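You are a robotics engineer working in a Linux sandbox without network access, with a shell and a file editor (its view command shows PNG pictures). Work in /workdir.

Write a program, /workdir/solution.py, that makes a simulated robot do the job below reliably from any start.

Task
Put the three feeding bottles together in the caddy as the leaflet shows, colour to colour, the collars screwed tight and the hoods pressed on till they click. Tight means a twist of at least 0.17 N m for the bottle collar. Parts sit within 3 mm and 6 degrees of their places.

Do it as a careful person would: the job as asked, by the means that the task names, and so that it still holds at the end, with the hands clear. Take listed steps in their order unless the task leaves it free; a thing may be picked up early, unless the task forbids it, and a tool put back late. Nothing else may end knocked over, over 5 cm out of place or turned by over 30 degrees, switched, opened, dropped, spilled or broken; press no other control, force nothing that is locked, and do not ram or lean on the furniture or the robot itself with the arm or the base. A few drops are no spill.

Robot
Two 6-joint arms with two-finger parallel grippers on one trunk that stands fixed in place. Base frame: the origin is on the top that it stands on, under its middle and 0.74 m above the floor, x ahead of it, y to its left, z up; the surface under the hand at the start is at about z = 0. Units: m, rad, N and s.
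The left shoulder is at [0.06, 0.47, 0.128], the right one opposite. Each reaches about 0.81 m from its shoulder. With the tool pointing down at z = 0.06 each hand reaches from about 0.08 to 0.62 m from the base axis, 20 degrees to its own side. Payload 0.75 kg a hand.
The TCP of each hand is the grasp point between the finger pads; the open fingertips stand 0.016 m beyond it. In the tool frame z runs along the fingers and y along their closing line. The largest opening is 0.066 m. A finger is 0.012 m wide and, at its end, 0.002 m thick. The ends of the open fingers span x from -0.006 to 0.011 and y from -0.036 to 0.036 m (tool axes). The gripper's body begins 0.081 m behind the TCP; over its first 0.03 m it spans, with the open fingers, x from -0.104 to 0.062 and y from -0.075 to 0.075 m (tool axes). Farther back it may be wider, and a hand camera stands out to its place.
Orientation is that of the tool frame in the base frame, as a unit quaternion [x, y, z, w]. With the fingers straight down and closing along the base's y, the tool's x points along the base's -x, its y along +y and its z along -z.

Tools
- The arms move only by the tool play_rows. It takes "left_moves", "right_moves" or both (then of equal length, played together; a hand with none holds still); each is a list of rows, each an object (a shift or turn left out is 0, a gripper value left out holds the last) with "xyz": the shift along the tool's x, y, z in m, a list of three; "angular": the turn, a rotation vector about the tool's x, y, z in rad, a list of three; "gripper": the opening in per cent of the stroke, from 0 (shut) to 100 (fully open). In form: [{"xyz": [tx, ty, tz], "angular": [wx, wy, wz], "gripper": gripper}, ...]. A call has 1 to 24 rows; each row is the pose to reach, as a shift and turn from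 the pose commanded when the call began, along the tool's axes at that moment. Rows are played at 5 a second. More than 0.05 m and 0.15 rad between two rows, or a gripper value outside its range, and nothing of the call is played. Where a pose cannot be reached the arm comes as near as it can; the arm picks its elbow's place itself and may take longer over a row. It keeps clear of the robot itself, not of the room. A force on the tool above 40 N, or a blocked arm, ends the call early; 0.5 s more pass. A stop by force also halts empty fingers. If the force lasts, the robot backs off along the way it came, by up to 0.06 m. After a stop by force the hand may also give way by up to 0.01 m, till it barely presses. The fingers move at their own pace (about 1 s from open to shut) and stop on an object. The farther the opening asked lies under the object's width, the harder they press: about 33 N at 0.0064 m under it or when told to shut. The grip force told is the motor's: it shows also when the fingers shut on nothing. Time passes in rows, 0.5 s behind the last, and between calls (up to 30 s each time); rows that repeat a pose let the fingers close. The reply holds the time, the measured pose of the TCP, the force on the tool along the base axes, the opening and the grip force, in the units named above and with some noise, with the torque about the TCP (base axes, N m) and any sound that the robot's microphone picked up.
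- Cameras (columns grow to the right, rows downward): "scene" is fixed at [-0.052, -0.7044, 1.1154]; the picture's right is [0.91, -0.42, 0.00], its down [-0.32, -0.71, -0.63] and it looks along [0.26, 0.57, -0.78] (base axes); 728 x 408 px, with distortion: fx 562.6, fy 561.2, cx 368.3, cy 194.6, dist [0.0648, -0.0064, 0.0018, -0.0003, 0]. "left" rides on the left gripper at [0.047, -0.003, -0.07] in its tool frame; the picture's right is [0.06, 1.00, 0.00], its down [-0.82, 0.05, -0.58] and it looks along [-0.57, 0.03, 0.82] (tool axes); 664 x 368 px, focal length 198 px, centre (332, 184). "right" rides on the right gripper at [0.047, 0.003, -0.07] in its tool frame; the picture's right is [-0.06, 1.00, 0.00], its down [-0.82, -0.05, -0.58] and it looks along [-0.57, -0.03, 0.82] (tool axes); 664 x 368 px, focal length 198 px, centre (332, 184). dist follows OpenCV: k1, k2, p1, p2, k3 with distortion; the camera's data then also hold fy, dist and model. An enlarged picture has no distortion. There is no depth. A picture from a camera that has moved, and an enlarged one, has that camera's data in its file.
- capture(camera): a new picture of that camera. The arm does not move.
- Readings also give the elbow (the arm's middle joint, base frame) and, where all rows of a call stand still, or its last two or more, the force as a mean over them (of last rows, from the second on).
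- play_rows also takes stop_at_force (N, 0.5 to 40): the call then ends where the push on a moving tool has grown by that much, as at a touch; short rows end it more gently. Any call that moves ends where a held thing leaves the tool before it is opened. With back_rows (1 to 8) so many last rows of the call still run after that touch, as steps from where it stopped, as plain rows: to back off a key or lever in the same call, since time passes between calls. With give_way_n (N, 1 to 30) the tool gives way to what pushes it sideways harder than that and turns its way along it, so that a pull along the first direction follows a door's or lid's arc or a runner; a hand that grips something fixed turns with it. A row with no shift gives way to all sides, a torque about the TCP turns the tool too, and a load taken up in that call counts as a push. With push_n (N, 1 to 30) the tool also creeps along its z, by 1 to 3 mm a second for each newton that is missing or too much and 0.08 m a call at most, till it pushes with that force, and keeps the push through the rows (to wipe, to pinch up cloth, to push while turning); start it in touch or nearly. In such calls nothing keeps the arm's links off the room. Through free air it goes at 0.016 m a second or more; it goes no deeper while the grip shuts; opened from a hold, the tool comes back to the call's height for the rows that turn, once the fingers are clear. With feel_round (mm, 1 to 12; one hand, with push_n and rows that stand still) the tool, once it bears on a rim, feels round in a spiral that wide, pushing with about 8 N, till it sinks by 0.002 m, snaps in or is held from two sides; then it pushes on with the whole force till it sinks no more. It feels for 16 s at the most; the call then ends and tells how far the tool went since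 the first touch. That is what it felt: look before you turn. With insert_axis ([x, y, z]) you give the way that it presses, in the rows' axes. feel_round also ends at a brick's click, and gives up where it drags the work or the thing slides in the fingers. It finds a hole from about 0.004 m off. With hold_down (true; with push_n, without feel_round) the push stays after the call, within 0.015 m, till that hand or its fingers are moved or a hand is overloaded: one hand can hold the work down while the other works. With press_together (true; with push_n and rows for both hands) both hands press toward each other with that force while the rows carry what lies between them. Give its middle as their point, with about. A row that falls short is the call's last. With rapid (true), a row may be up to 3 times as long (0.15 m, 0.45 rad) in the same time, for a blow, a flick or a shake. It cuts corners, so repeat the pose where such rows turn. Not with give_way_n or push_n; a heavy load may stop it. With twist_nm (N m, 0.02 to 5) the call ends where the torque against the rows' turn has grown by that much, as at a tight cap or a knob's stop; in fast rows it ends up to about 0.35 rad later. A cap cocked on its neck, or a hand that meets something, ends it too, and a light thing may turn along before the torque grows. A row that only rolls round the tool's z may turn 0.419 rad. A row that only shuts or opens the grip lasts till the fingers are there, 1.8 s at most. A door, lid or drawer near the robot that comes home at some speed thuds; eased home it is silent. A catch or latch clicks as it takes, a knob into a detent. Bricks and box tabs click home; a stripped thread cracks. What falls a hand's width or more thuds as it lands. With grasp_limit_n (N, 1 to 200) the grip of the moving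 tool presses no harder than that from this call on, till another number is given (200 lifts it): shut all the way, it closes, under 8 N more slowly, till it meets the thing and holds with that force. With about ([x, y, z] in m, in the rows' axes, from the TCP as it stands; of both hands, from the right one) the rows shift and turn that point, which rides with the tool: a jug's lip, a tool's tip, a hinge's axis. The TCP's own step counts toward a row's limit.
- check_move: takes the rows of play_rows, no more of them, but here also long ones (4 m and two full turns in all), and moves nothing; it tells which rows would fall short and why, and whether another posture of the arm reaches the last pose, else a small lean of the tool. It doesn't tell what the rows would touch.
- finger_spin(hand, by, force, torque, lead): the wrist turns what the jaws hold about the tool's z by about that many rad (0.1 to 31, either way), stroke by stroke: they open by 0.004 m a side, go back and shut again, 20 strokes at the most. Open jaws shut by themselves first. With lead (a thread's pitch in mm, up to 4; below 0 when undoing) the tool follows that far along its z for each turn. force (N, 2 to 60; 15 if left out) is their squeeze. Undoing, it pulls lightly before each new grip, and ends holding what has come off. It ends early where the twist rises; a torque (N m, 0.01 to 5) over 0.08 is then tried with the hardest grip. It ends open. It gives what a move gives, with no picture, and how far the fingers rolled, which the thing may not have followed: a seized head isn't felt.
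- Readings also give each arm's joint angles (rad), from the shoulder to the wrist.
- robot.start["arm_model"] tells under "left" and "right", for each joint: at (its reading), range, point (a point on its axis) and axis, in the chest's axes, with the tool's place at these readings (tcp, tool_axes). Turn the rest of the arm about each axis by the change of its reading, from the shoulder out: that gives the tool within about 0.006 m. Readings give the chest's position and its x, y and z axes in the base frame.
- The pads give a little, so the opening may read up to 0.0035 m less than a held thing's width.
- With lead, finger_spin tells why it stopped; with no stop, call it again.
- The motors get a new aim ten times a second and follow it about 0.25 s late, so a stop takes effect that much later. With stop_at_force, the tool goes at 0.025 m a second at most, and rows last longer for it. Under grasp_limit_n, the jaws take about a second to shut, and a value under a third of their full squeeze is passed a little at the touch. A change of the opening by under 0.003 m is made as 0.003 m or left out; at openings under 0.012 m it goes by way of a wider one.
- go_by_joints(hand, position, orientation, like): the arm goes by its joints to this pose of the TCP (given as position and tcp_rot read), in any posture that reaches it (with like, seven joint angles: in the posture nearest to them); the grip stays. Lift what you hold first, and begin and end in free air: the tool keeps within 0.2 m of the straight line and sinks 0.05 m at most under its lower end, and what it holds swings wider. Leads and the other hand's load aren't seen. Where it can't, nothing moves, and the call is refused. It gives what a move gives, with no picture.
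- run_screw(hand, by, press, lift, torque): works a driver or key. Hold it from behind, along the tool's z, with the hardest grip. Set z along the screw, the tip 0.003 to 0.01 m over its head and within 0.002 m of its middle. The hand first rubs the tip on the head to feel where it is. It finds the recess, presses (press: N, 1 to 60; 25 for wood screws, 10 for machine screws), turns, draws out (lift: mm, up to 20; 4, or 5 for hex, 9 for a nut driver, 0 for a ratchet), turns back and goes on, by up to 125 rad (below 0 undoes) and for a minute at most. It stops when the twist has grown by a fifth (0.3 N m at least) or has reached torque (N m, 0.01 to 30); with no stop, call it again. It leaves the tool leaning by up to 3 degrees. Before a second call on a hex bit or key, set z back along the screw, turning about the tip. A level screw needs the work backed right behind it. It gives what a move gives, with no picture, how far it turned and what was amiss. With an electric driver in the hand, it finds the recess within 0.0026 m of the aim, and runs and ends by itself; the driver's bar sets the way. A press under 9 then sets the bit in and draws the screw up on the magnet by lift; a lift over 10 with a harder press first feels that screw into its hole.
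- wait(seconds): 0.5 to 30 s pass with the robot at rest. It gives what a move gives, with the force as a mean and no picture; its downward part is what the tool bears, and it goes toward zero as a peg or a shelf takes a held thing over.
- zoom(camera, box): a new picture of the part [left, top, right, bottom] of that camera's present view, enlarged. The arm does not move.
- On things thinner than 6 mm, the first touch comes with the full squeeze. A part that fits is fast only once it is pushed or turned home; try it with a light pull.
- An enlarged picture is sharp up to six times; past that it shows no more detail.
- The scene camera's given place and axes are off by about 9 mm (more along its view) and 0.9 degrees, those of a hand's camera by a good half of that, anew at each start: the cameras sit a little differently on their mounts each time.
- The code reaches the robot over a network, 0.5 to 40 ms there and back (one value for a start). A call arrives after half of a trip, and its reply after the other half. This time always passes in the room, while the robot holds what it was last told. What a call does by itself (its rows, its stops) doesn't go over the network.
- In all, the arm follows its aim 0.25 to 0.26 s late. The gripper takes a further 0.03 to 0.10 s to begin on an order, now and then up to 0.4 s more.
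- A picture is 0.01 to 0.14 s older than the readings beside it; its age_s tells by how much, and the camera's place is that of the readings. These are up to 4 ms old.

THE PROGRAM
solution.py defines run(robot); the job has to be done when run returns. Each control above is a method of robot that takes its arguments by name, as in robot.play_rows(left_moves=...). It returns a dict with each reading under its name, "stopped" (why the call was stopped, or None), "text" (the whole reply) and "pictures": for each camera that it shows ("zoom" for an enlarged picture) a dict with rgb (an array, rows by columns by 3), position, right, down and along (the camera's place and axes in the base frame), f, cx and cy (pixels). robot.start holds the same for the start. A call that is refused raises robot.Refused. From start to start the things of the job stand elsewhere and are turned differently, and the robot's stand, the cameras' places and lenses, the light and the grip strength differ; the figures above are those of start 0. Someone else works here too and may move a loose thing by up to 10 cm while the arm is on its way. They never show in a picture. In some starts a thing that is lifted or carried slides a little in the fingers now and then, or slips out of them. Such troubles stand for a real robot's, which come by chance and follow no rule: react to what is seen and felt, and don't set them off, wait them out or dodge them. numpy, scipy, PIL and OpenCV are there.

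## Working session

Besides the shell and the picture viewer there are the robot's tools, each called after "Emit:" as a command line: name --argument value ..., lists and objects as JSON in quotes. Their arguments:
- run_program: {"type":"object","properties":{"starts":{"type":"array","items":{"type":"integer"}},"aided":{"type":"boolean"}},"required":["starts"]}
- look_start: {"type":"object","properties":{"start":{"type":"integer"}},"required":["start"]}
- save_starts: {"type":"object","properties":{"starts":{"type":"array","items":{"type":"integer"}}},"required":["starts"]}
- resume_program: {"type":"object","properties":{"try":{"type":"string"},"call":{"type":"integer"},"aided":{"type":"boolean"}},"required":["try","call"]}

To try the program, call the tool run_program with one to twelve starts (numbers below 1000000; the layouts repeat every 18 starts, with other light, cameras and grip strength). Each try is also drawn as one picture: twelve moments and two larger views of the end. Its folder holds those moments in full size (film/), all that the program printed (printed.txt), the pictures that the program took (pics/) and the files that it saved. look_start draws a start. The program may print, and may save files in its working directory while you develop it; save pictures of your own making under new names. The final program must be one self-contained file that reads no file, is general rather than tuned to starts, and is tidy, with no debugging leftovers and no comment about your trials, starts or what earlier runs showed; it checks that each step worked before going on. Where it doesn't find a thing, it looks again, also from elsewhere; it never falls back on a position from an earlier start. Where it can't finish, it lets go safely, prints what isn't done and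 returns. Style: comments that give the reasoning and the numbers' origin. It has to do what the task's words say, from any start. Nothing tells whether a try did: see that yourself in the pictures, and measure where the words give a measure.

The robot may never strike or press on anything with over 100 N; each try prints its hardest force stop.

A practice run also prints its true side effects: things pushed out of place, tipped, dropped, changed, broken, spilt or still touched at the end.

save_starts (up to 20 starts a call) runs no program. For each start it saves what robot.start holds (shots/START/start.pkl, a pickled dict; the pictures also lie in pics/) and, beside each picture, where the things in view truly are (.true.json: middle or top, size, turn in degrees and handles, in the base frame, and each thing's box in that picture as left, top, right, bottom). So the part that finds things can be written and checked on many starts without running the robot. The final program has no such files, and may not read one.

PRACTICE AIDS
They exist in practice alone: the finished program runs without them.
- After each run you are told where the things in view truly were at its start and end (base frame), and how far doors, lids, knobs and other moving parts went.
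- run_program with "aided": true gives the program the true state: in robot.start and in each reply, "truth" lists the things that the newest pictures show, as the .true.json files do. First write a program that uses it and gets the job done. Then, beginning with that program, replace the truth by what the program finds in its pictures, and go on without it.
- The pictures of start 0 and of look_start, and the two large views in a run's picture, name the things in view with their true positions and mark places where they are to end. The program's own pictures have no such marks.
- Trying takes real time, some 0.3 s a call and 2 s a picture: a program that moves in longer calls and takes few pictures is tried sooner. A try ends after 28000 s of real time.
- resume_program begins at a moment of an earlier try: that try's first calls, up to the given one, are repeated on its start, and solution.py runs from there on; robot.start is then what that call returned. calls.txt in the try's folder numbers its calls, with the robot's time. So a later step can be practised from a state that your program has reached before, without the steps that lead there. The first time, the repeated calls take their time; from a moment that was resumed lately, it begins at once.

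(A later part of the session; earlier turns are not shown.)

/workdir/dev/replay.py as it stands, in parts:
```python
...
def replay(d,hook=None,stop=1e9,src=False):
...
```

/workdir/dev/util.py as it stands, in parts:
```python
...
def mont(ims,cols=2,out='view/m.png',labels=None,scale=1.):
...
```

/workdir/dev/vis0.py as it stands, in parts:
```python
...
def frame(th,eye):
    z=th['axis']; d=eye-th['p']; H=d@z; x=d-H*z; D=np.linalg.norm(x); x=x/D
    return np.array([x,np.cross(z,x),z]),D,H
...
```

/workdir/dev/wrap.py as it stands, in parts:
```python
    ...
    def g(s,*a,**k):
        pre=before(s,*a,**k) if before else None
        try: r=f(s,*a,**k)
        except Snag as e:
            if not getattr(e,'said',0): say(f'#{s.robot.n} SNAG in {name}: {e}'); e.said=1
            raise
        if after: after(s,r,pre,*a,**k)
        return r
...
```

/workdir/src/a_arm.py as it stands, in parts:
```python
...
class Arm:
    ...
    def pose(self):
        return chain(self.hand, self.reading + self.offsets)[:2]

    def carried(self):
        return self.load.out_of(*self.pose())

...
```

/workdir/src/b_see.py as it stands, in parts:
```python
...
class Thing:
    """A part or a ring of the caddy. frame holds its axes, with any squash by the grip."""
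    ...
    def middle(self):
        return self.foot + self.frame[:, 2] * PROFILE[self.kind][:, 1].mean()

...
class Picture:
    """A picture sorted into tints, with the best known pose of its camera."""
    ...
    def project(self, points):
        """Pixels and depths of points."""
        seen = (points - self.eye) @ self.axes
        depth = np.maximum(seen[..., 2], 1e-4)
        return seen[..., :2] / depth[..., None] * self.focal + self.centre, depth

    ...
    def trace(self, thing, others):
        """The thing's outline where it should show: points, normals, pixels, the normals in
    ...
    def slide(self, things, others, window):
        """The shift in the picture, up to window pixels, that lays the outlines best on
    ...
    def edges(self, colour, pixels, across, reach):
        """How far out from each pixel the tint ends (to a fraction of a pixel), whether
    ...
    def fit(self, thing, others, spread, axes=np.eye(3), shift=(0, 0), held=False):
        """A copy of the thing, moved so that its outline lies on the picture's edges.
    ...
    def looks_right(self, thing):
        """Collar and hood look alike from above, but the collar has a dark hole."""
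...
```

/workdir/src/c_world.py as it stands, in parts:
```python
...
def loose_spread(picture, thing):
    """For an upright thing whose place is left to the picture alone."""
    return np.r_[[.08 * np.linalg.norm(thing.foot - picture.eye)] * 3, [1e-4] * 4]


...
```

```bash
cd /workdir && cat dev/wrap.py dev/rec.py dev/replay.py dev/mk.sh dev/pic.py dev/dry.py dev/util.py; ls runs view shots | head -80
```

```text
# ---- development wrapper ----
def _f(v,k=1e3,n=1): return '['+' '.join(f'{x*k:.{n}f}' for x in np.ravel(v))+']'
def _true(rob,kind,near):
    best=None
    for t in getattr(rob,'last',{}).get('truth',[]) or []:
        k=t['name'].split()[-1]; cs=[np.array(t['centre'])]
        if k=='caddy':
            a=np.radians(t['yaw']); k='ring'; cs=[cs[0]+i*.095*np.array([np.cos(a),np.sin(a),0]) for i in(-1,0,1)]
        for c in cs:
            if k==kind:
                p=np.r_[c[:2],t['foot_top_z'][0]]; d=np.linalg.norm(p-near)
                if best is None or d<best[0]: best=(d,p,t)
    return best
def _wrap(cls,name,before=None,after=None):
    f=getattr(cls,name)
    def g(s,*a,**k):
        pre=before(s,*a,**k) if before else None
        try: r=f(s,*a,**k)
        except Snag as e:
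            if not getattr(e,'said',0): say(f'#{s.robot.n} SNAG in {name}: {e}'); e.said=1
            raise
        if after: after(s,r,pre,*a,**k)
        return r
    setattr(cls,name,g)
def _head(name):
    def b(s,*a,**k): say(f'#{s.robot.n} t={s.robot.clock} {name.upper()}',*[x.hand if isinstance(x,Arm) else f'{x}{_f(x.foot,1,3)}' if isinstance(x,Thing) else _f(x,1,2) if isinstance(x,np.ndarray) else x for x in a])
    return b
for _n in('take','put','set_down','tighten','press','recover','survey')+tuple(n for n in ('search','stand_up','check_seat') if hasattr(Job,n)): _wrap(Job,_n,_head(_n))
def _look(s,pic,pre,arm,*a,**k):
    o=f'  #{s.robot.n} look z={arm.pose()[0][2]:.3f} seen {len(pic.seen)}/{len(s.world.things)}'
    L=getattr(pic,'load',None)
    if L is not None:
        o+=f' gap {arm.gap:.4f} load {_f(arm.load.foot)} tilt {_f(L.frame[:2,2],57.3)} z={L.foot[2]*1e3:.1f}'
        t=_true(s.robot,L.kind,L.foot)
        ts=[x for x in s.world.things if x.ring or x.kind=='ring']; b=min(ts,key=lambda x:np.linalg.norm((x.foot-L.foot)*[1,1,.001])) if ts else None
        if b is not None and np.linalg.norm((b.foot-L.foot)[:2])<.02:
            b=(( b.ring or b).stack or [b])[-1]; o+=f' off {_f((L.foot-b.foot)[:2])} {b.kind} {"seen" if b in pic.seen else "unseen"}'
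            tb=_true(s.robot,b.kind,b.foot)
            if t and tb: o+=f' TRUE off {_f((t[1]-tb[1])[:2],n=0)}'
        if t: o+=f' TRUE z={t[1][2]*1e3:.0f} tilt {t[2]["tilt"]} err {_f(L.foot-t[1],n=0)}'
    else:
        tcp=arm.pose()[0]
        for x in s.world.things:
            if np.linalg.norm((x.foot-tcp)[:2])<.025:
                t=_true(s.robot,x.kind,x.foot); o+=f' | {x.kind}{"" if x in pic.seen else " UNSEEN"}'+(f' T{_f(t[1],n=0)} y{t[2]["yaw"]:.0f} t{t[2]["tilt"]} e{_f(x.foot-t[1],n=0)}' if t else '')
    say(o)
_wrap(Job,'look',None,_look)
def _inch(s,r,pre,change): say(f'  #{s.robot.n} inch {_f(change[:3])} got {_f(s.reading-pre,n=0)}'+(f' z={s.carried().foot[2]*1e3:.1f}' if s.load else ''))
_wrap(Arm,'inch',lambda s,*a:s.reading.copy(),_inch)
def _rep(name):
    def a(s,r,pre,*x,**k): L=s.robot.last; say(f'  #{s.robot.n} {name} {x[-1] if x and np.isscalar(x[-1]) else ""} p {_f(s.pose()[0])} gap {s.gap} F {L[s.hand+"_wrist_force"]} M {L[s.hand+"_moment"]}')
    return a
for _n in('grip','lean_on','roll'): _wrap(Arm,_n,None,_rep(_n))
def _lg(s,arm,*a): say(f'  #{s.robot.n} release at {_f(arm.carried().foot)}')
_wrap(Job,'let_go',_lg)
def _ml(s,r,pre,arm,pic,guess,sp): f=arm.sighting[0].out_of(pic.eye,pic.axes); say(f'  #{s.robot.n} MEASURE moved {_f(f.foot-guess.foot)} n={len(arm.sighting[1])} scale {np.linalg.svd(f.frame)[1].round(2)}')
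_wrap(Job,'measure_load',None,_ml)
_run=run
def run(robot):
    rec=Recorder(robot); t0=time.time()
    try: _run(rec)
    except BaseException: say(traceback.format_exc()); raise
    finally: say('END',rec.n,'calls',rec.clock,'s; real',round(time.time()-t0),'cpu',round(time.process_time()))

# ---- development recorder ----
import pickle, time, traceback
LOGF = open('log.txt', 'w')
def say(*a):
    print(*a, file=LOGF); LOGF.flush()
class Recorder:
    def __init__(s, robot):
        s.r = robot; s.Refused = robot.Refused; s.f = open('log.pkl', 'wb'); s.n = 0; s.truth = {}; s.clock = 0
        s.start = dict(robot.start)
        if 'left_position' not in s.start: s.start.update(robot.wait(seconds=.5))
        pickle.dump(('start', {}, s.start), s.f)
    def __getattr__(s, name):
        def call(**k):
            s.n += 1
            try: r = getattr(s.r, name)(**k)
            except s.Refused as e:
                pickle.dump((name, k, str(e)), s.f); say(f'#{s.n} {name} REFUSED {e}'); raise
            o = dict(r); o['pictures'] = {c: {a: b for a, b in p.items() if a != 'rgb'} for c, p in r.get('pictures', {}).items()}
            pickle.dump((name, k, o), s.f); s.f.flush(); s.last = r; s.clock = r.get('clock', s.clock)
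            if r.get('stopped') or r.get('heard'): say(f'#{s.n} {name} t={s.clock} stopped={r.get("stopped")} heard={r.get("heard")}')
            return r
        return call
# Replays a run's replies through that run's own solution.py (or through src/), with hooks.
exec(open('dev/util.py').read())
import os,time,io,copy
class Done(BaseException): pass
class Fake:
    class Refused(Exception): pass
    def __init__(s,d,stop=1e9): s.L=load(d,False); s.start=s.L[0][2]; s.i=0; s.stop=stop
    def __getattr__(s,name):
        def call(**k):
            s.i+=1
            if s.i>=len(s.L) or s.i>s.stop: raise Done()
            n,kk,r=s.L[s.i]
            if n!=name: print('diverged at',s.i,n,name); raise Done()
            if isinstance(r,str): raise s.Refused(r)
            r=dict(r); r['pictures']={c:dict(p,rgb=np.ascontiguousarray(cv2.imread(p['file'])[...,::-1])) for c,p in r['pictures'].items()}
            return r
        return call
def replay(d,hook=None,stop=1e9,src=False):
    d=os.path.abspath(d); code=open(d+'/solution.py').read() if not src else ''.join(open(f).read() for f in sorted(glob.glob('/workdir/src/[a-z]_*.py'))+['/workdir/dev/rec.py','/workdir/dev/wrap.py'])
    fake=Fake(d,stop); os.makedirs('/tmp/rp',exist_ok=True); cwd=os.getcwd(); os.chdir('/tmp/rp'); G={'__name__':'sol'}
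    try:
        exec(compile(code,'sol','exec'),G); G['FAKE']=fake
        f=G['Job'].__init__
        def init(s,*a): f(s,*a); G['JOB']=s
        G['Job'].__init__=init
        if hook: hook(G)
        try: G['run'](fake)
        except (Done,Fake.Refused): pass
    finally: os.chdir(cwd)
    return G
#!/bin/bash
cd /workdir; cat src/[a-z]_*.py dev/rec.py dev/wrap.py "$@" > solution.py; python -m py_compile solution.py && wc -l src/[a-z]_*.py | tail -1
# usage: pic.py run scale x0,y0,x1,y1 cols n1 n2 ...   (n = call numbers of log.txt)
exec(open('dev/util.py').read())
L=load(sys.argv[1],False); sc=float(sys.argv[2]); box=[int(v) for v in sys.argv[3].split(',')]; ims=[]
for n in sys.argv[5:]:
    p=list(L[int(n)][2]['pictures'].values())[0]; im=cv2.imread(p['file'])[box[1]:box[3],box[0]:box[2]]
    ims.append(cv2.resize(np.clip(im*1.25,0,255).astype(np.uint8),None,fx=sc,fy=sc,interpolation=cv2.INTER_CUBIC))
mont(ims,int(sys.argv[4]),labels=sys.argv[5:])
# Dry run: an ideal kinematic robot with flat-shaded pictures, to catch slips in the logic.
import sys,os,pickle,time,glob,numpy as np,cv2
np.set_printoptions(suppress=True,linewidth=220,precision=4)
code=''.join(open(f).read() for f in sorted(glob.glob('/workdir/src/[a-z]_*.py'))+['/workdir/dev/rec.py','/workdir/dev/wrap.py'])
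seed=int(sys.argv[1]); TR=pickle.load(open('/workdir/truth18.pkl','rb'))[seed%18]; START=pickle.load(open(f'/workdir/shots/{seed%18}/start.pkl','rb'))
os.makedirs(f'/tmp/dry{seed}',exist_ok=True); os.chdir(f'/tmp/dry{seed}'); open('sol.py','w').write(code); exec(compile(code,'sol.py','exec'))
RGB={'green':(50,150,70),'orange':(210,100,30),'purple':(120,50,160),'blue':(90,170,230)}
class Dry:
    class Refused(Exception): pass
    def __init__(s):
        s.start=START; s.t=0; s.things=[]; n={}; s.q={}; s.cmd={}; s.gap={h:.066 for h in HANDS}; s.held={h:None for h in HANDS}; s.mount={}; s.turn={}; s.calls=0; s.heard=None; s.mz=0; s.events=[]
        for t in TR:
            k=t['name'].split()[-1]; c=np.r_[t['centre'][:2],0]
            if k=='caddy': a=np.radians(t['yaw']); s.things+=[Thing('ring',COLOURS[i+1],c+i*.095*np.array([np.cos(a),np.sin(a),0])) for i in(-1,0,1)]
            else: n[k]=n.get(k,-1)+1; s.things.append(Thing(k,'blue' if k=='vent' else 'orange' if k=='teat' else COLOURS[n[k]],c))
        for h in HANDS:
            s.q[h]=np.delete(START[h+'_joint angles'],2)*MIRROR[h]; s.cmd[h]=tcp,ax=chain(h,s.q[h])[:2]; e,v=World.told_pose(START['pictures'][h]); s.mount[h]=(e-tcp)@ax,ax.T@v
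    def reply(s,stopped=None):
        r=dict(stopped=stopped,clock=round(s.t,1),pictures={},heard=s.heard); s.heard=None
        for h in HANDS: r.update({h+'_joint angles':np.insert(s.q[h]*MIRROR[h],2,0).tolist(),h+'_finger_gap':s.gap[h],h+'_moment':[0,0,s.mz],h+'_wrist_force':[0,0,0],h+'_position':chain(h,s.q[h])[0].tolist()})
        return r
    def floor(s,t):
        near=[o for o in s.things if o is not t and np.linalg.norm((o.foot-t.foot)[:2])<.01 and o.foot[2]<t.foot[2]+.02]
        if not near: return None
        return HANDLING[t.kind].seat if t.kind!='collar' else max(.109-s.turn.get(t,0)*.003/6.28,.105)
    def lowest(s,t):
        p=t.solid; return min((t.foot[2]+p[:,1]*t.frame[2,2]-p[:,0]*np.hypot(*t.frame[2,:2])))
    def move(s,h,tcp,ax):
        qc=joints_for(h,tcp,ax); q0=s.q[h].copy(); m,w=friction_band(q0); m,w=friction_band(np.clip(q0,qc-m-w,qc-m+w)); q=np.clip(q0,qc-m-w,qc-m+w)
        if s.held[h]:
            t,l=s.held[h]; p,a=chain(h,q)[:2]; c=l.out_of(p,a); t.foot,t.frame=c.foot,c.frame; z=s.floor(t); pen=(z-t.foot[2]) if z else -s.lowest(t)
            if pen>0:
                q=joints_for(h,p+UP*pen,a); t.foot=t.foot+UP*pen
                if t.kind=='hood' and pen>.01 and z: s.heard='snap'
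                if t.kind=='collar' and z: s.turn[t]=s.turn.get(t,0)+q[5]-q0[5]; s.mz=.35 if s.turn[t]>9 else .08
        s.q[h]=q
    def play_rows(s,left_moves=None,right_moves=None,**k):
        h='left' if left_moves else 'right'; rows=left_moves or right_moves; o,a=s.cmd[h]; last=(np.zeros(3),np.eye(3)); assert len(rows)<=24; s.calls+=1
        for r in rows:
            x,R=np.array(r.get('xyz',[0,0,0.])),turned(r.get('angular',[0,0,0])); w=Rotation.from_matrix(last[1].T@R).as_rotvec()
            if np.linalg.norm(x-last[0])>.05 or np.linalg.norm(w)>(.419 if np.linalg.norm(w[:2])<1e-9 and np.linalg.norm(x-last[0])<1e-9 else .15): raise s.Refused('row steps farther than a row can')
            last=x,R; s.cmd[h]=o+a@x,a@R; s.move(h,*s.cmd[h]); s.t+=.2
            if 'gripper' in r: s.fingers(h,r['gripper']*.00066)
            for e in s.events:
                if e(s,h): s.t+=.5; return s.reply('what it held left the tool')
        s.t+=.5; return s.reply()
    def fingers(s,h,g):
        tcp,ax=chain(h,s.q[h])[:2]
        if s.held[h]:
            if g>s.gap[h]+.002:
                t=s.held[h][0]; s.held[h]=None; s.gap[h]=g; z=s.floor(t); u=t.frame[:,2]
                if u[2]>.9: t.frame=np.eye(3); t.foot[2]=z or 0
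                else: t.foot[2]-=s.lowest(t)
            return
        s.gap[h]=g
        c=[t for t in s.things if t.kind!='ring' and t.blocks(tcp+ax[:,2]*.008-ax[:,1]*.03,ax[:,1][None],far=.06)[0] and g<HANDLING[t.kind].width]
        if c:
            t=max(c,key=lambda t:t.foot[2]); l=t.within(tcp,ax); l.foot[1]-=l.middle()[1]; s.held[h]=t,l; s.gap[h]=HANDLING[t.kind].width-.002
    def wait(s,seconds): s.t+=seconds; return s.reply()
    def go_by_joints(s,hand,position,orientation,like=None):
        s.cmd[hand]=np.array(position),Rotation.from_quat(orientation).as_matrix(); s.move(hand,*s.cmd[hand]); return s.reply()
    def draw(s,eye,view,f,W,H):
        im=np.full((H,W,3),128,np.float32); rays=np.dstack([(np.arange(W)[None]+.5-W/2)/f+np.zeros((H,1)),(np.arange(H)[:,None]+.5-H/2)/f+np.zeros((1,W)),np.ones((H,W))])@view.T
        n=np.array([-LEAFLET_SLOPE[1],0,LEAFLET_SLOPE[0]]); o=np.array([.64,.12,0]); t=((o-eye)@n)/(rays@n); P=eye+rays*t[...,None]; im[(t>0)&(abs(P[...,1]-.12)<.18)&(P[...,2]>0)&(P[...,2]<.266)]=200
        for t in sorted(s.things,key=lambda t:(-round(np.linalg.norm((t.foot-eye)[:2]),2),t.foot[2])):
            c=(t.foot+t.frame[:,2]*t.height/2-eye)@view
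            if c[2]<.02: continue
            d=rays@(view@c)/np.linalg.norm(rays,axis=2)/np.linalg.norm(c); m=d>np.sqrt(max(1-(t.size/np.linalg.norm(c))**2,0)); r=rays[m]
            if not len(r): continue
            hit=t.blocks(eye,r,coloured=True); col=np.tile(np.float32(RGB[t.colour]),(len(r),1))
            if t.kind=='bottle':
                inv=np.linalg.inv(t.frame); e=inv@(eye-t.foot); st=r@inv.T; a=(st[:,:2]**2).sum(1); b=st[:,:2]@e[:2]; tt=(-b-np.sqrt(np.maximum(b*b-a*(e[:2]@e[:2]-.0261**2),0)))/a; z=e[2]+tt*st[:,2]; hit&=(z>.0687)&(z<.0826)
            if t.kind=='collar':
                inv=np.linalg.inv(t.frame); e=inv@(eye-t.foot); st=r@inv.T; z=.0258 if e[2]>.013 else 0; p=e+st*((z-e[2])/st[:,2:]); hole=np.hypot(p[:,0],p[:,1])<(.0145 if z else .02); col[hole]*=.5
            v=im[m]; v[hit]=col[hit]; im[m]=v
        im=cv2.GaussianBlur(im,(0,0),.6).astype(np.uint8); s.npic=getattr(s,'npic',0)+1; cv2.imwrite(f'p{s.npic:03d}.png',im[...,::-1])
        return dict(rgb=im,position=eye,right=view[:,0],down=view[:,1],along=view[:,2],f=f,cx=W/2,cy=H/2)
    def capture(s,camera):
        tcp,ax=chain(camera,s.q[camera])[:2]; p,t=s.mount[camera]; return dict(pictures={camera:s.draw(tcp+ax@p,ax@t,198,664,368)})
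    def zoom(s,camera,box):
        p=START['pictures'][camera]; e,v=World.told_pose(p); d=v@np.array([((box[0]+box[2])/2-p['cx'])/p['f'],((box[1]+box[3])/2-p['cy'])/p['f'],1]); d/=np.linalg.norm(d); r=np.cross(v[:,1],d); r/=np.linalg.norm(r)
        return dict(pictures={'zoom':s.draw(e,np.c_[r,np.cross(d,r),d],p['f']*min(728/(box[2]-box[0]),408/(box[3]-box[1])),728,408)})
D=Dry()
if len(sys.argv)>2: exec(open('/workdir/dev/dry_events.py').read())
run(D)
print('t',round(D.t),'calls',D.calls,'pics',D.npic,'cpu',round(time.process_time()))
for r in D.things[:3]: print(r,[f'{t}{((t.foot-r.foot)*1e3).round(0)}' for t in D.things[3:] if np.linalg.norm((t.foot-r.foot)[:2])<.02])
import pickle,glob,cv2,numpy as np,sys
np.set_printoptions(suppress=True,linewidth=220,precision=4)
def load(d,pics=True):
    f=open(f'{d}/log.pkl','rb'); L=[]
    while True:
        try: L.append(pickle.load(f))
        except Exception: break
    fs=[x for x in sorted(glob.glob(f'{d}/pics/*.png')) if not x.split('/')[-1].startswith('000')]; k=0
    for e in L[1:]:
        if isinstance(e[2],dict):
            for c,p in e[2]['pictures'].items():
                if k<len(fs): p['file']=fs[k]; k+=1
                if pics: p['rgb']=np.ascontiguousarray(cv2.imread(p['file'])[...,::-1])
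    return L
def mont(ims,cols=2,out='view/m.png',labels=None,scale=1.):
    ims=[cv2.resize(i,None,fx=scale,fy=scale,interpolation=cv2.INTER_AREA) if scale!=1 else i for i in ims]
    H=max(i.shape[0] for i in ims);W=max(i.shape[1] for i in ims); rows=-(-len(ims)//cols)
    M=np.zeros((H*rows,W*cols,3),np.uint8)
    for k,i in enumerate(ims):
        M[(k//cols)*H:(k//cols)*H+i.shape[0],(k%cols)*W:(k%cols)*W+i.shape[1]]=i
        if labels: cv2.putText(M,str(labels[k]),((k%cols)*W+4,(k//cols)*H+16),0,.5,(0,255,255),1)
    cv2.imwrite(out,M)
runs:
002_start0
003_start0
004_start0
004_start1
004_start2
005_start0
006_start0
007_start0
008_start0
009_start0
010_start0
011_start0
012_start0
013_start0
014_start13
015_start0
015_start11
015_start14
015_start16
015_start3
015_start4
015_start5
015_start8
016_start0
016_start16
017_start0
018_start1
018_start16
018_start4
018_start7

shots:
0
1
10
11
12
13
14
15
16
17
2
3
4
5
6
7
8
9

view:
a.png
layouts.png
m.png
scenes0.png
scenes1.png
scenes2.png
```

```bash
cd /workdir && ls runs/018_start1 runs/018_start1/pics | head -40; tail -60 runs/018_start1/log.txt
```

```text
runs/018_start1:
calls.txt
film
film.png
log.pkl
log.txt
pics
printed.txt
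solution.py

runs/018_start1/pics:
000_left.json
000_left.png
000_right.json
000_right.png
000_scene.json
000_scene.png
009_left.json
009_left.png
011_left.json
011_left.png
014_left.json
014_left.png
016_left.json
016_left.png
019_left.json
019_left.png
021_left.json
021_left.png
024_left.json
024_left.png
028_right.json
028_right.png
030_right.json
030_right.png
033_right.json
033_right.png
035_right.json
035_right.png
038_right.json
  #481 look z=0.289 seen 6/18
  #483 look z=0.269 seen 0/18
#484 t=770.3 TAKE right purple hood[0.317 -0.324 -0.000] [0.30 0.52 0.02 0.00 0.25]
  #486 look z=0.226 seen 5/18 | hood T[311 -328 0] y121 t0 e[6 4 -0]
  #488 look z=0.094 seen 1/18 | hood UNSEEN T[311 -328 0] y121 t0 e[6 4 -0]
#488 SNAG in take: the purple hood is not where it stood
#488 t=780.3 RECOVER
#489 t=783.2 SURVEY 0.04
  #492 roll -1.9 p [270.0 239.9 279.3] gap 0.066 F [-7.7, 9.9, -9.9] M [-0.28, -0.26, -0.03]
  #493 look z=0.279 seen 4/17
  #494 roll 3.8 p [270.6 239.8 280.0] gap 0.066 F [-5.1, 5.5, -4.1] M [-0.08, 0.06, 0.0]
  #495 look z=0.280 seen 11/18
  #496 roll -1.9 p [270.0 240.4 280.1] gap 0.066 F [-5.6, 6.3, -6.8] M [-0.23, -0.26, -0.03]
  #497 look z=0.280 seen 7/18
  #499 look z=0.300 seen 6/18
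  #501 look z=0.299 seen 10/18
  #503 look z=0.291 seen 7/18
  #505 look z=0.269 seen 0/18
  #507 roll -1.9 p [270.1 -239.4 279.6] gap 0.066 F [-4.7, -4.0, -3.4] M [-0.1, 0.04, -0.04]
  #508 look z=0.279 seen 9/18
  #509 roll 3.8 p [270.9 -239.1 279.4] gap 0.066 F [-3.4, -4.8, -4.4] M [0.21, -0.09, 0.05]
  #510 look z=0.279 seen 3/18
  #511 roll -1.9 p [270.7 -239.0 279.8] gap 0.066 F [-6.8, -9.1, -8.9] M [0.37, -0.24, -0.01]
  #512 look z=0.280 seen 8/18
  #514 look z=0.300 seen 5/18 | collar T[129 -246 0] y33 t0 e[5 2 0]
  #516 look z=0.300 seen 9/18
  #518 look z=0.289 seen 5/18
  #520 look z=0.270 seen 0/18
#521 t=839.9 TAKE right purple hood[0.317 -0.324 -0.000] [0.30 0.52 0.02 0.00 0.25]
  #523 look z=0.225 seen 5/18 | hood T[311 -328 0] y121 t0 e[6 4 -0]
  #525 look z=0.094 seen 1/18 | hood UNSEEN T[311 -328 0] y121 t0 e[6 4 -0]
#525 SNAG in take: the purple hood is not where it stood
#525 t=849.9 RECOVER
#526 t=853.0 SURVEY 0.04
  #529 roll -1.9 p [269.8 240.1 279.4] gap 0.066 F [-8.2, 9.7, -9.9] M [-0.2, -0.29, -0.01]
  #530 look z=0.279 seen 4/17
  #531 roll 3.8 p [270.3 240.2 280.5] gap 0.066 F [-6.5, 8.1, -8.4] M [-0.32, -0.18, 0.02]
  #532 look z=0.281 seen 12/18
  #533 roll -1.9 p [270.9 240.0 280.5] gap 0.066 F [-3.0, 4.0, -2.8] M [0.03, -0.03, -0.06]
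  #534 look z=0.281 seen 8/18
  #536 look z=0.300 seen 6/18
  #538 look z=0.300 seen 10/18
  #540 look z=0.290 seen 7/18
  #542 look z=0.269 seen 0/18
  #544 roll -1.9 p [270.7 -239.5 278.9] gap 0.066 F [-7.2, -6.2, -9.1] M [0.2, -0.29, -0.02]
  #545 look z=0.279 seen 10/18
  #546 roll 3.8 p [269.8 -238.6 279.7] gap 0.066 F [-6.0, -4.9, -6.4] M [0.09, -0.14, 0.01]
  #547 look z=0.280 seen 3/18
  #548 roll -1.9 p [270.3 -238.7 280.4] gap 0.066 F [-1.7, -0.7, 1.1] M [-0.19, 0.09, -0.05]
  #549 look z=0.280 seen 7/18
  #551 look z=0.298 seen 5/18 | collar T[129 -246 0] y33 t0 e[5 2 0]
  #553 look z=0.301 seen 10/18
  #555 look z=0.288 seen 6/18
  #557 look z=0.270 seen 0/18
#558 t=910.0 TAKE right purple hood[0.317 -0.324 -0.000] [0.30 0.52 0.02 0.00 0.25]
  #560 look z=0.224 seen 5/18 | hood T[311 -328 0] y121 t0 e[6 4 -0]
  #562 look z=0.094 seen 1/18 | hood UNSEEN T[311 -328 0] y121 t0 e[6 4 -0]
#562 SNAG in take: the purple hood is not where it stood
#562 t=919.8 RECOVER
END 565 calls 926.2 s; real 1778 cpu 174
```

```bash
cd /workdir && cat > dev/t_hood.py <<'EOF'
exec(open('dev/replay.py').read())
import dill
EOF
python -c "import dill" 2>&1; cat > dev/snap.py <<'EOF'
# Replays a run with its own code and stores, for every look, the state before it (for offline vision tests).
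exec(open('dev/replay.py').read())
def snap(d):
    out=[]
    def hook(G):
        f=G['World'].see
        def see(s,name,shot,search=True):
            J=G['JOB']; fk=G['FAKE']; r=fk.L[fk.i][2]
            T=lambda t:None if t is None else (t.kind,t.colour,t.foot.copy(),t.frame.copy())
            pic=f(s,name,shot,search)
            arm=J.arms.get(name)
            out.append(dict(n=fk.i,name=name,file=shot['file'],shot={k:v for k,v in shot.items() if k!='rgb'},eye=pic.eye.copy(),axes=pic.axes.copy(),things=[T(t)+(t.ring is not None,t in pic.seen) for t in s.things],
               load=T(arm.carried()) if arm and arm.load else None,sighting=(T(arm.sighting[0]),)+tuple(arm.sighting[1:]) if arm and arm.load and arm.sighting else None,tool=arm.pose() if arm else None,gap=arm.gap if arm else None,truth=r.get('truth')))
            return pic
        G['World'].see=see
    replay(d,hook)
    pickle.dump(out,open(d+'/snap.pkl','wb')); print(d,len(out))
for d in sys.argv[1:]: snap(d)
EOF
(python dev/snap.py runs/018_start1 runs/018_start4 & python dev/snap.py runs/018_start16 runs/018_start7 runs/017_start0; wait) 2>&1 | tail
```

```text
Traceback (most recent call last):
  File "<string>", line 1, in <module>
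    import dill
ModuleNotFoundError: No module named 'dill'
the purple hood is not where it stood
the purple hood is not where it stood
the purple hood is not where it stood
runs/018_start1 189
the fingers did not get the teat
the fingers did not get the teat
the fingers did not get the teat
the fingers did not get the teat
the fingers did not get the teat
runs/018_start4 67
```

```bash
cd /workdir && rm dev/t_hood.py; ls -la runs/01[78]*/snap.pkl; cat > dev/vt.py <<'EOF'
# helpers for offline vision tests on snapshots, with the current src
exec(open('dev/util.py').read())
exec(compile(''.join(open(f).read() for f in sorted(glob.glob('/workdir/src/[a-z]_*.py'))),'src','exec'))
def snaps(d): return pickle.load(open(d+'/snap.pkl','rb'))
def pic_of(s):
    shot=dict(s['shot'],rgb=np.ascontiguousarray(cv2.imread(s['file'])[...,::-1])); p=Picture(shot,s['eye'],s['axes']); p.rgb=shot['rgb']; return p
def things_of(s):
    out=[]
    for k,c,f,fr,ring,seen in s['things']:
        t=Thing(k,c,f,fr); t.ring=ring or None; t.was_seen=seen; out.append(t)
    return out
def draw(p,things,others=(),sc=3,box=None,gain=1.25):
    im=cv2.resize(np.clip(p.rgb[...,::-1]*gain,0,255).astype(np.uint8),None,fx=sc,fy=sc,interpolation=cv2.INTER_CUBIC)
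    for t in things:
        _,_,px,ac,_,_=p.trace(t,[o for o in others if o is not t])
        if not len(px): continue
        off,found,black=p.edges(t.colour,px,ac,2)
        for a,n,o,f,b in zip(px,ac,off,found,black):
            cv2.circle(im,tuple(np.rint((a+.5)*sc-.5).astype(int).tolist()),1,(255,255,255) if f else (0,0,255),-1)
            if f: cv2.circle(im,tuple(np.rint((a+n*o+.5)*sc-.5).astype(int).tolist()),1,(0,255,255),-1)
    if box is not None: im=im[max(box[1],0)*sc:box[3]*sc,max(box[0],0)*sc:box[2]*sc]
    return im
EOF
cat > /tmp/t1.py <<'EOF'
exec(open('dev/vt.py').read())
S={s['n']:s for s in snaps('runs/018_start1')}
ims=[]
for n in (412,414):
    s=S[n]; p=pic_of(s); th=things_of(S[412]); h=[t for t in th if t.kind=='hood' and t.colour=='purple'][0]
    oth=[t for t in th if t is not h]
    sh=p.slide([h],oth,8); f=p.fit(h,oth,loose_spread(p,h),shift=sh); print(n,sh,f.support,f.shown,f.count,f.foot-h.foot,p.looks_right(f))
    c=p.project(h.middle())[0].astype(int)
    ims.append(draw(p,[f],sc=5,box=(c[0]-70,c[1]-70,c[0]+70,c[1]+70)))
mont(ims,2)
EOF
python /tmp/t1.py
```

```text
-rw-r--r-- 1 agent agent 1205065 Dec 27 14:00 runs/018_start1/snap.pkl
-rw-r--r-- 1 agent agent  766863 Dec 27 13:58 runs/018_start16/snap.pkl
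-rw-r--r-- 1 agent agent  424472 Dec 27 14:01 runs/018_start4/snap.pkl
-rw-r--r-- 1 agent agent  532779 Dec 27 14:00 runs/018_start7/snap.pkl
412 [-1 -2] 0.8518518518518519 0.8571428571428571 46 [ 0.0011  0.0006 -0.0045] True
414 [ 1 -3] 0.5 1.0 40 [-0.0008 -0.      0.0017] True
```

View /workdir/view/m.png

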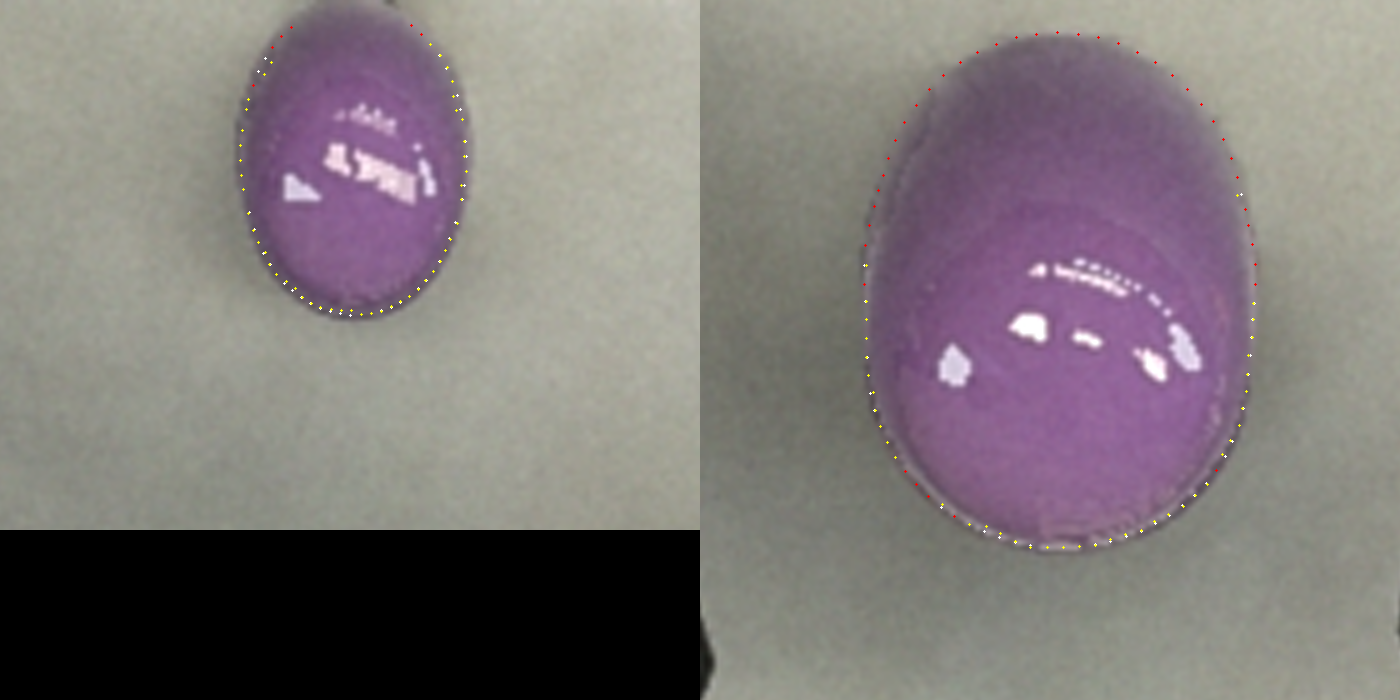

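```bash
cd /workdir && cat >> /tmp/t1.py <<'EOF'
_,_,px,ac,_,_=p.trace(f,[])
off,found,_=p.edges('purple',px,ac,2)
steps=np.arange(-8,5,1.)
lines=(px[:,None]+steps[:,None]*ac[:,None]).astype(np.float32)
ch=cv2.remap(p.chroma,lines,None,cv2.INTER_LINEAR); g=cv2.remap(p.grey,lines,None,cv2.INTER_LINEAR)
hue=np.radians(312.5); v=ch@[np.cos(hue),np.sin(hue)]
np.set_printoptions(precision=0)
for i in range(0,len(px),4): print(found[i],px[i].round(),v[i],g[i])
EOF
python /tmp/t1.py
```

```text
412 [-1 -2] 0.8518518518518519 0.8571428571428571 46 [ 0.0011  0.0006 -0.0045] True
414 [ 1 -3] 0.5 1.0 40 [-0.0008 -0.      0.0017] True
False [324.  34.] [20. 20. 19. 19. 18. 16. 13.  9.  5.  2. -0. -1. -1.] [ 86.  87.  90.  93.  94.  94.  95. 105. 123. 134. 135. 134. 134.]
False [308.  38.] [19. 18. 17. 16. 15. 13. 11.  9.  5.  1. -0. -0. -1.] [ 79.  80.  81.  83.  84.  86.  89.  97. 110. 120. 124. 127. 129.]
False [296.  49.] [17. 16. 15. 14. 13. 12. 10.  8.  5.  3.  1.  0.  0.] [ 79.  80.  82.  85.  85.  84.  87.  93. 100. 105. 107. 109. 111.]
False [360.  63.] [28. 26. 24. 23. 20. 18. 14. 10.  7.  3. -0. -1. -0.] [ 94.  95.  97.  98. 100. 103. 107. 110. 113. 117. 123. 128. 129.]
False [353.  48.] [25. 23. 22. 21. 19. 16. 13. 10.  7.  3.  1. -0. -1.] [ 94.  95.  96.  99. 100. 103. 107. 114. 122. 126. 129. 130. 132.]
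False [340.  38.] [21. 22. 21. 19. 17. 15. 13.  9.  6.  3.  1. -0. -0.] [ 92.  94.  96.  98.  99. 101. 104. 113. 125. 131. 134. 137. 139.]
False [286.  73.] [23. 22. 20. 18. 16. 13. 12. 10.  8.  4.  2.  1.  0.] [76. 77. 78. 79. 82. 85. 87. 87. 86. 88. 93. 95. 96.]
False [364.  80.] [36. 35. 32. 29. 26. 21. 17. 14.  9.  4.  1.  0.  1.] [ 98.  97.  96.  96.  97. 100. 108. 113. 111. 109. 111. 114. 115.]
True [287. 110.] [32. 29. 26. 25. 23. 21. 18. 14.  9.  4.  1. -0. -1.] [90. 86. 82. 80. 80. 82. 84. 82. 76. 79. 83. 85. 86.]
False [294. 122.] [34. 32. 30. 27. 23. 18. 15. 12.  9.  5.  2.  1.  1.] [96. 92. 89. 86. 81. 81. 90. 95. 90. 88. 91. 91. 91.]
False [303. 131.] [36. 34. 33. 30. 27. 23. 18. 14. 10.  6.  3.  1.  1.] [95. 94. 93. 92. 89. 86. 88. 96. 92. 88. 89. 92. 93.]
True [316. 136.] [36. 35. 34. 32. 31. 28. 23. 18. 12.  7.  4.  2.  1.] [100.  98.  95.  93.  90.  87.  87.  94.  98.  92.  94.  96.  97.]
True [328. 137.] [38. 36. 33. 31. 28. 26. 24. 20. 14.  9.  5.  2.  2.] [105. 104. 104. 101. 103.  99.  89.  90.  98.  95.  97. 101. 102.]
True [341. 134.] [40. 38. 36. 34. 31. 28. 23. 19. 14.  9.  5.  3.  2.] [105. 105. 104. 102. 102. 101. 100. 101.  94.  91.  97. 101. 102.]
True [351. 127.] [41. 39. 36. 33. 30. 26. 23. 19. 14.  8.  4.  3.  2.] [106. 104. 102. 100.  97.  94.  96.  98.  91.  93. 102. 104. 104.]
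True [359. 116.] [44. 41. 37. 34. 30. 27. 23. 18. 12.  7.  4.  2.  2.] [101.  99. 101. 103. 100.  97.  98.  95.  88.  95. 102. 106. 108.]
False [289.  63.] [21. 19. 18. 17. 15. 13. 11.  9.  6.  4.  2.  1.  0.] [77. 77. 80. 84. 84. 81. 83. 88. 92. 96. 98. 99. 99.]
False [287.  69.] [22. 21. 20. 18. 16. 15. 13. 11.  8.  5.  2. -0. -1.] [76. 76. 77. 79. 77. 78. 81. 85. 87. 91. 96. 97. 98.]
True [286.  88.] [29. 29. 28. 26. 25. 23. 20. 16. 11.  6.  2. -0. -1.] [81. 80. 80. 80. 79. 81. 84. 89. 91. 89. 88. 88. 88.]
True [286.  95.] [31. 31. 30. 29. 27. 25. 22. 18. 12.  6.  2.  1.  0.] [82. 80. 80. 80. 80. 80. 81. 83. 86. 85. 84. 84. 85.]
```

```bash
cd /workdir && grep -n "hood" runs/018_start1/log.txt | head -5; sed -n '/TAKE.*hood/,/#412/p' runs/018_start1/log.txt | head -70 | cut -c1-190
```

```text
278:#357 t=562.0 TAKE right orange hood[0.485 -0.369 -0.000] [0.44 0.23 0.02 0.00 0.25]
279:  #361 look z=0.224 seen 2/18 | hood T[480 -373 0] y-2 t0 e[5 4 -0]
280:  #363 look z=0.096 seen 1/18 | hood T[480 -373 0] y-2 t0 e[5 4 -0]
320:  #410 look z=0.224 seen 4/18 | ring UNSEEN T[321 29 0] y-98 t0 e[3 3 0] | bottle UNSEEN T[321 29 5] y-174 t0 e[2 3 0] | vent UNSEEN T[320 29 97] y-53 t0 e[3 3 0] | teat UNSEEN T[320 29 124] y-119 t0 e[3 3 0] | collar UNSEEN T[321 29 105] y-111 t0 e[2 3 0] | hood T[321 29 120] y49 t0 e[3 3 0]
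321:#410 t=632.1 TAKE right purple hood[0.316 -0.324 0.000] [0.29 0.52 0.02 0.00 0.25]
#357 t=562.0 TAKE right orange hood[0.485 -0.369 -0.000] [0.44 0.23 0.02 0.00 0.25]
  #361 look z=0.224 seen 2/18 | hood T[480 -373 0] y-2 t0 e[5 4 -0]
  #363 look z=0.096 seen 1/18 | hood T[480 -373 0] y-2 t0 e[5 4 -0]
  #365 grip 10 p [487.0 -367.8 24.5] gap 0.0491 F [-2.1, -0.7, -0.6] M [0.09, -0.21, -0.01]
  #366 MEASURE moved [-0.8 -0.5 0.6] n=108 scale [1.   1.   0.96]
  #366 look z=0.024 seen 0/17 gap 0.0491 load [8.5 -1.4 21.4] tilt [-0.0 0.0] z=0.6 TRUE z=0 tilt 0 err [4 5 1]
#366 t=579.1 PUT right orange ring[0.323 0.033 0.000]
  #369 look z=0.225 seen 5/17 gap 0.0486 load [8.6 -1.5 21.4] tilt [0.3 -0.1] z=202.6 off [-2.5 0.4] collar seen TRUE off [-2 1] TRUE z=201 tilt 0 err [2 3 2]
  #371 MEASURE moved [-0.9 -1.5 1.0] n=95 scale [1.   1.   0.97]
  #371 look z=0.161 seen 5/17 gap 0.0508 load [10.0 -1.4 20.0] tilt [-0.6 -0.6] z=138.4 off [-2.6 -0.3] collar seen TRUE off [-1 2] TRUE z=136 tilt 0 err [1 2 2]
  #372 inch [-3.9 0.0 -6.5] got [-6 2 -9 0 0 -4] z=141.1
  #373 look z=0.163 seen 4/17 gap 0.0508 load [10.0 -1.4 20.0] tilt [-0.7 -0.9] z=140.5 off [0.3 -0.5] collar seen TRUE off [2 2] TRUE z=138 tilt 0 err [1 1 2]
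  #374 inch [0.0 27.6 0.0] got [0 25 -3 2 2 0] z=127.9
  #377 look z=0.161 seen 4/17 gap 0.0508 load [10.0 -1.4 20.0] tilt [-0.2 0.0] z=139.4 off [-1.4 1.1] collar seen TRUE off [2 7] TRUE z=130 tilt 14 err [-1 -2 9]
  #378 inch [-3.0 0.0 2.4] got [-4 0 5 0 2 -4] z=137.4
  #379 look z=0.159 seen 3/17 gap 0.0508 load [10.0 -1.4 20.0] tilt [-0.1 0.5] z=136.9 off [-0.3 -1.1] collar seen TRUE off [3 4] TRUE z=128 tilt 14 err [-1 -1 9]
  #380 inch [0.0 24.2 0.0] got [0 15 2 0 -7 0] z=128.3
  #382 MEASURE moved [-0.4 -1.2 0.3] n=96 scale [1.   1.   0.97]
  #382 look z=0.160 seen 4/17 gap 0.0508 load [11.2 -1.6 19.4] tilt [2.7 7.5] z=138.4 off [-1.9 -1.3] collar seen TRUE off [2 5] TRUE z=129 tilt 13 err [-1 -3 9]
  #383 inch [-3.8 0.0 -12.4] got [-5 0 -17 2 0 -3] z=144.6
  #384 look z=0.166 seen 4/17 gap 0.0508 load [11.2 -1.6 19.4] tilt [2.2 6.6] z=144.2 off [2.5 0.2] collar seen TRUE off [6 6] TRUE z=135 tilt 12 err [-1 -2 9]
  #385 inch [1.9 0.0 5.8] got [3 0 2 -4 0 0] z=143.9
  #386 look z=0.166 seen 4/17 gap 0.0508 load [11.2 -1.6 19.4] tilt [2.0 6.8] z=143.5 off [1.5 0.4] collar seen TRUE off [5 7] TRUE z=134 tilt 12 err [-1 -3 10]
  #387 inch [0.0 30.1 0.0] got [0 28 -9 2 7 0] z=130.8
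  #389 look z=0.161 seen 3/17 gap 0.0506 load [11.2 -1.5 19.4] tilt [-1.0 0.6] z=137.3 off [-1.4 0.4] collar seen TRUE off [1 5] TRUE z=131 tilt 10 err [0 -1 6]
  #390 inch [0.0 20.5 0.0] got [0 18 -4 0 6 0] z=129.5
  #393 look z=0.159 seen 3/17 gap 0.0506 load [11.2 -1.5 19.5] tilt [-0.9 0.6] z=135.8 off [-1.8 -0.2] collar seen TRUE off [1 5] TRUE z=128 tilt 12 err [0 -2 8]
  #394 inch [-1.7 0.0 -8.8] got [-2 0 -8 2 0 -1] z=139.8
  #395 look z=0.162 seen 3/17 gap 0.0506 load [11.2 -1.5 19.5] tilt [-1.2 0.1] z=139.6 off [-0.5 1.5] collar seen TRUE off [2 7] TRUE z=132 tilt 11 err [0 -2 8]
  #396 inch [0.0 25.1 0.0] got [0 21 0 -2 2 0] z=127.7
  #399 look z=0.161 seen 3/17 gap 0.0506 load [11.2 -1.5 19.4] tilt [-1.0 0.7] z=137.4 off [-0.8 0.4] collar seen TRUE off [2 6] TRUE z=130 tilt 12 err [0 -2 7]
  #400 inch [-2.6 0.0 4.9] got [-3 0 -2 0 5 -4] z=138.8
  #401 look z=0.161 seen 3/17 gap 0.0506 load [11.3 -1.5 19.5] tilt [-1.0 0.9] z=138.0 off [0.9 -1.2] collar seen TRUE off [4 4] TRUE z=130 tilt 12 err [-0 -1 8]
  #402 inch [0.0 21.3 0.0] got [0 21 -1 -2 -1 0] z=127.2
#403 t=622.6 PRESS right
  #404 grip 0 p [326.1 37.4 149.1] gap 0.0504 F [3.3, 7.0, 1.0] M [-0.3, 0.1, -0.03]
  #405 lean_on 15 p [325.1 36.6 148.6] gap 0.0504 F [4.6, 9.9, 20.9] M [0.04, 0.12, -0.02]
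#406 play_rows t=627.0 stopped=None heard=snap
  #406 lean_on 22 p [323.4 34.5 143.3] gap 0.0504 F [4.2, 9.8, 21.5] M [0.06, 0.2, -0.01]
  #407 lean_on 0 p [323.8 34.7 142.8] gap 0.0504 F [-3.0, -4.9, -4.8] M [0.51, -0.06, 0.05]
  #407 release at [323.5 30.8 120.7]
  #408 grip 0.066 p [323.8 34.2 143.8] gap 0.066 F [-0.3, -2.1, -1.7] M [-0.23, 0.11, -0.05]
  #410 look z=0.224 seen 4/18 | ring UNSEEN T[321 29 0] y-98 t0 e[3 3 0] | bottle UNSEEN T[321 29 5] y-174 t0 e[2 3 0] | vent UNSEEN T[320 29 97] y-53 t0 e[3 3 0] | teat UNSEEN T[320 29 124]
#410 t=632.1 TAKE right purple hood[0.316 -0.324 0.000] [0.29 0.52 0.02 0.00 0.25]
  #412 look z=0.225 seen 5/18 | hood T[311 -328 0] y121 t0 e[5 4 0]
#447 t=700.0 TAKE right purple hood[0.316 -0.324 -0.000] [0.30 0.52 0.02 0.00 0.25]
  #449 look z=0.225 seen 5/18 | hood T[311 -328 0] y121 t0 e[6 4 -0]
  #451 look z=0.093 seen 2/18 | hood UNSEEN T[311 -328 0] y121 t0 e[6 4 -0]
#451 SNAG in take: the purple hood is not where it stood
#451 t=709.8 RECOVER
#452 t=712.8 SURVEY 0.04
  #455 roll -1.9 p [269.8 240.6 279.7] gap 0.066 F [-6.2, 8.2, -7.8] M [-0.07, -0.06, -0.02]
  #456 look z=0.280 seen 4/17
  #457 roll 3.8 p [270.6 240.1 280.1] gap 0.066 F [-5.6, 5.9, -5.7] M [-0.26, -0.12, 0.02]
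  #458 look z=0.280 seen 12/18
  #459 roll -1.9 p [270.1 239.5 280.8] gap 0.066 F [-3.5, 5.1, -4.1] M [-0.1, -0.04, 0.01]
  #460 look z=0.281 seen 9/18
  #462 look z=0.300 seen 7/18
  #464 look z=0.299 seen 10/18
  #466 look z=0.290 seen 7/18
  #468 look z=0.269 seen 0/18
  #470 roll -1.9 p [270.3 -239.2 280.0] gap 0.066 F [-1.0, -2.1, -0.9] M [-0.27, 0.28, -0.01]
  #471 look z=0.280 seen 10/18
  #472 roll 3.8 p [269.7 -238.7 279.6] gap 0.066 F [-4.1, -4.8, -6.2] M [0.05, -0.18, 0.02]
  #473 look z=0.280 seen 3/18
  #474 roll -1.9 p [269.9 -238.5 280.2] gap 0.066 F [-2.6, -1.7, -0.1] M [-0.29, 0.18, -0.05]
  #475 look z=0.280 seen 8/18
  #477 look z=0.299 seen 5/18 | collar T[129 -246 0] y33 t0 e[5 1 0]
  #479 look z=0.300 seen 9/18
  #481 look z=0.289 seen 6/18
```

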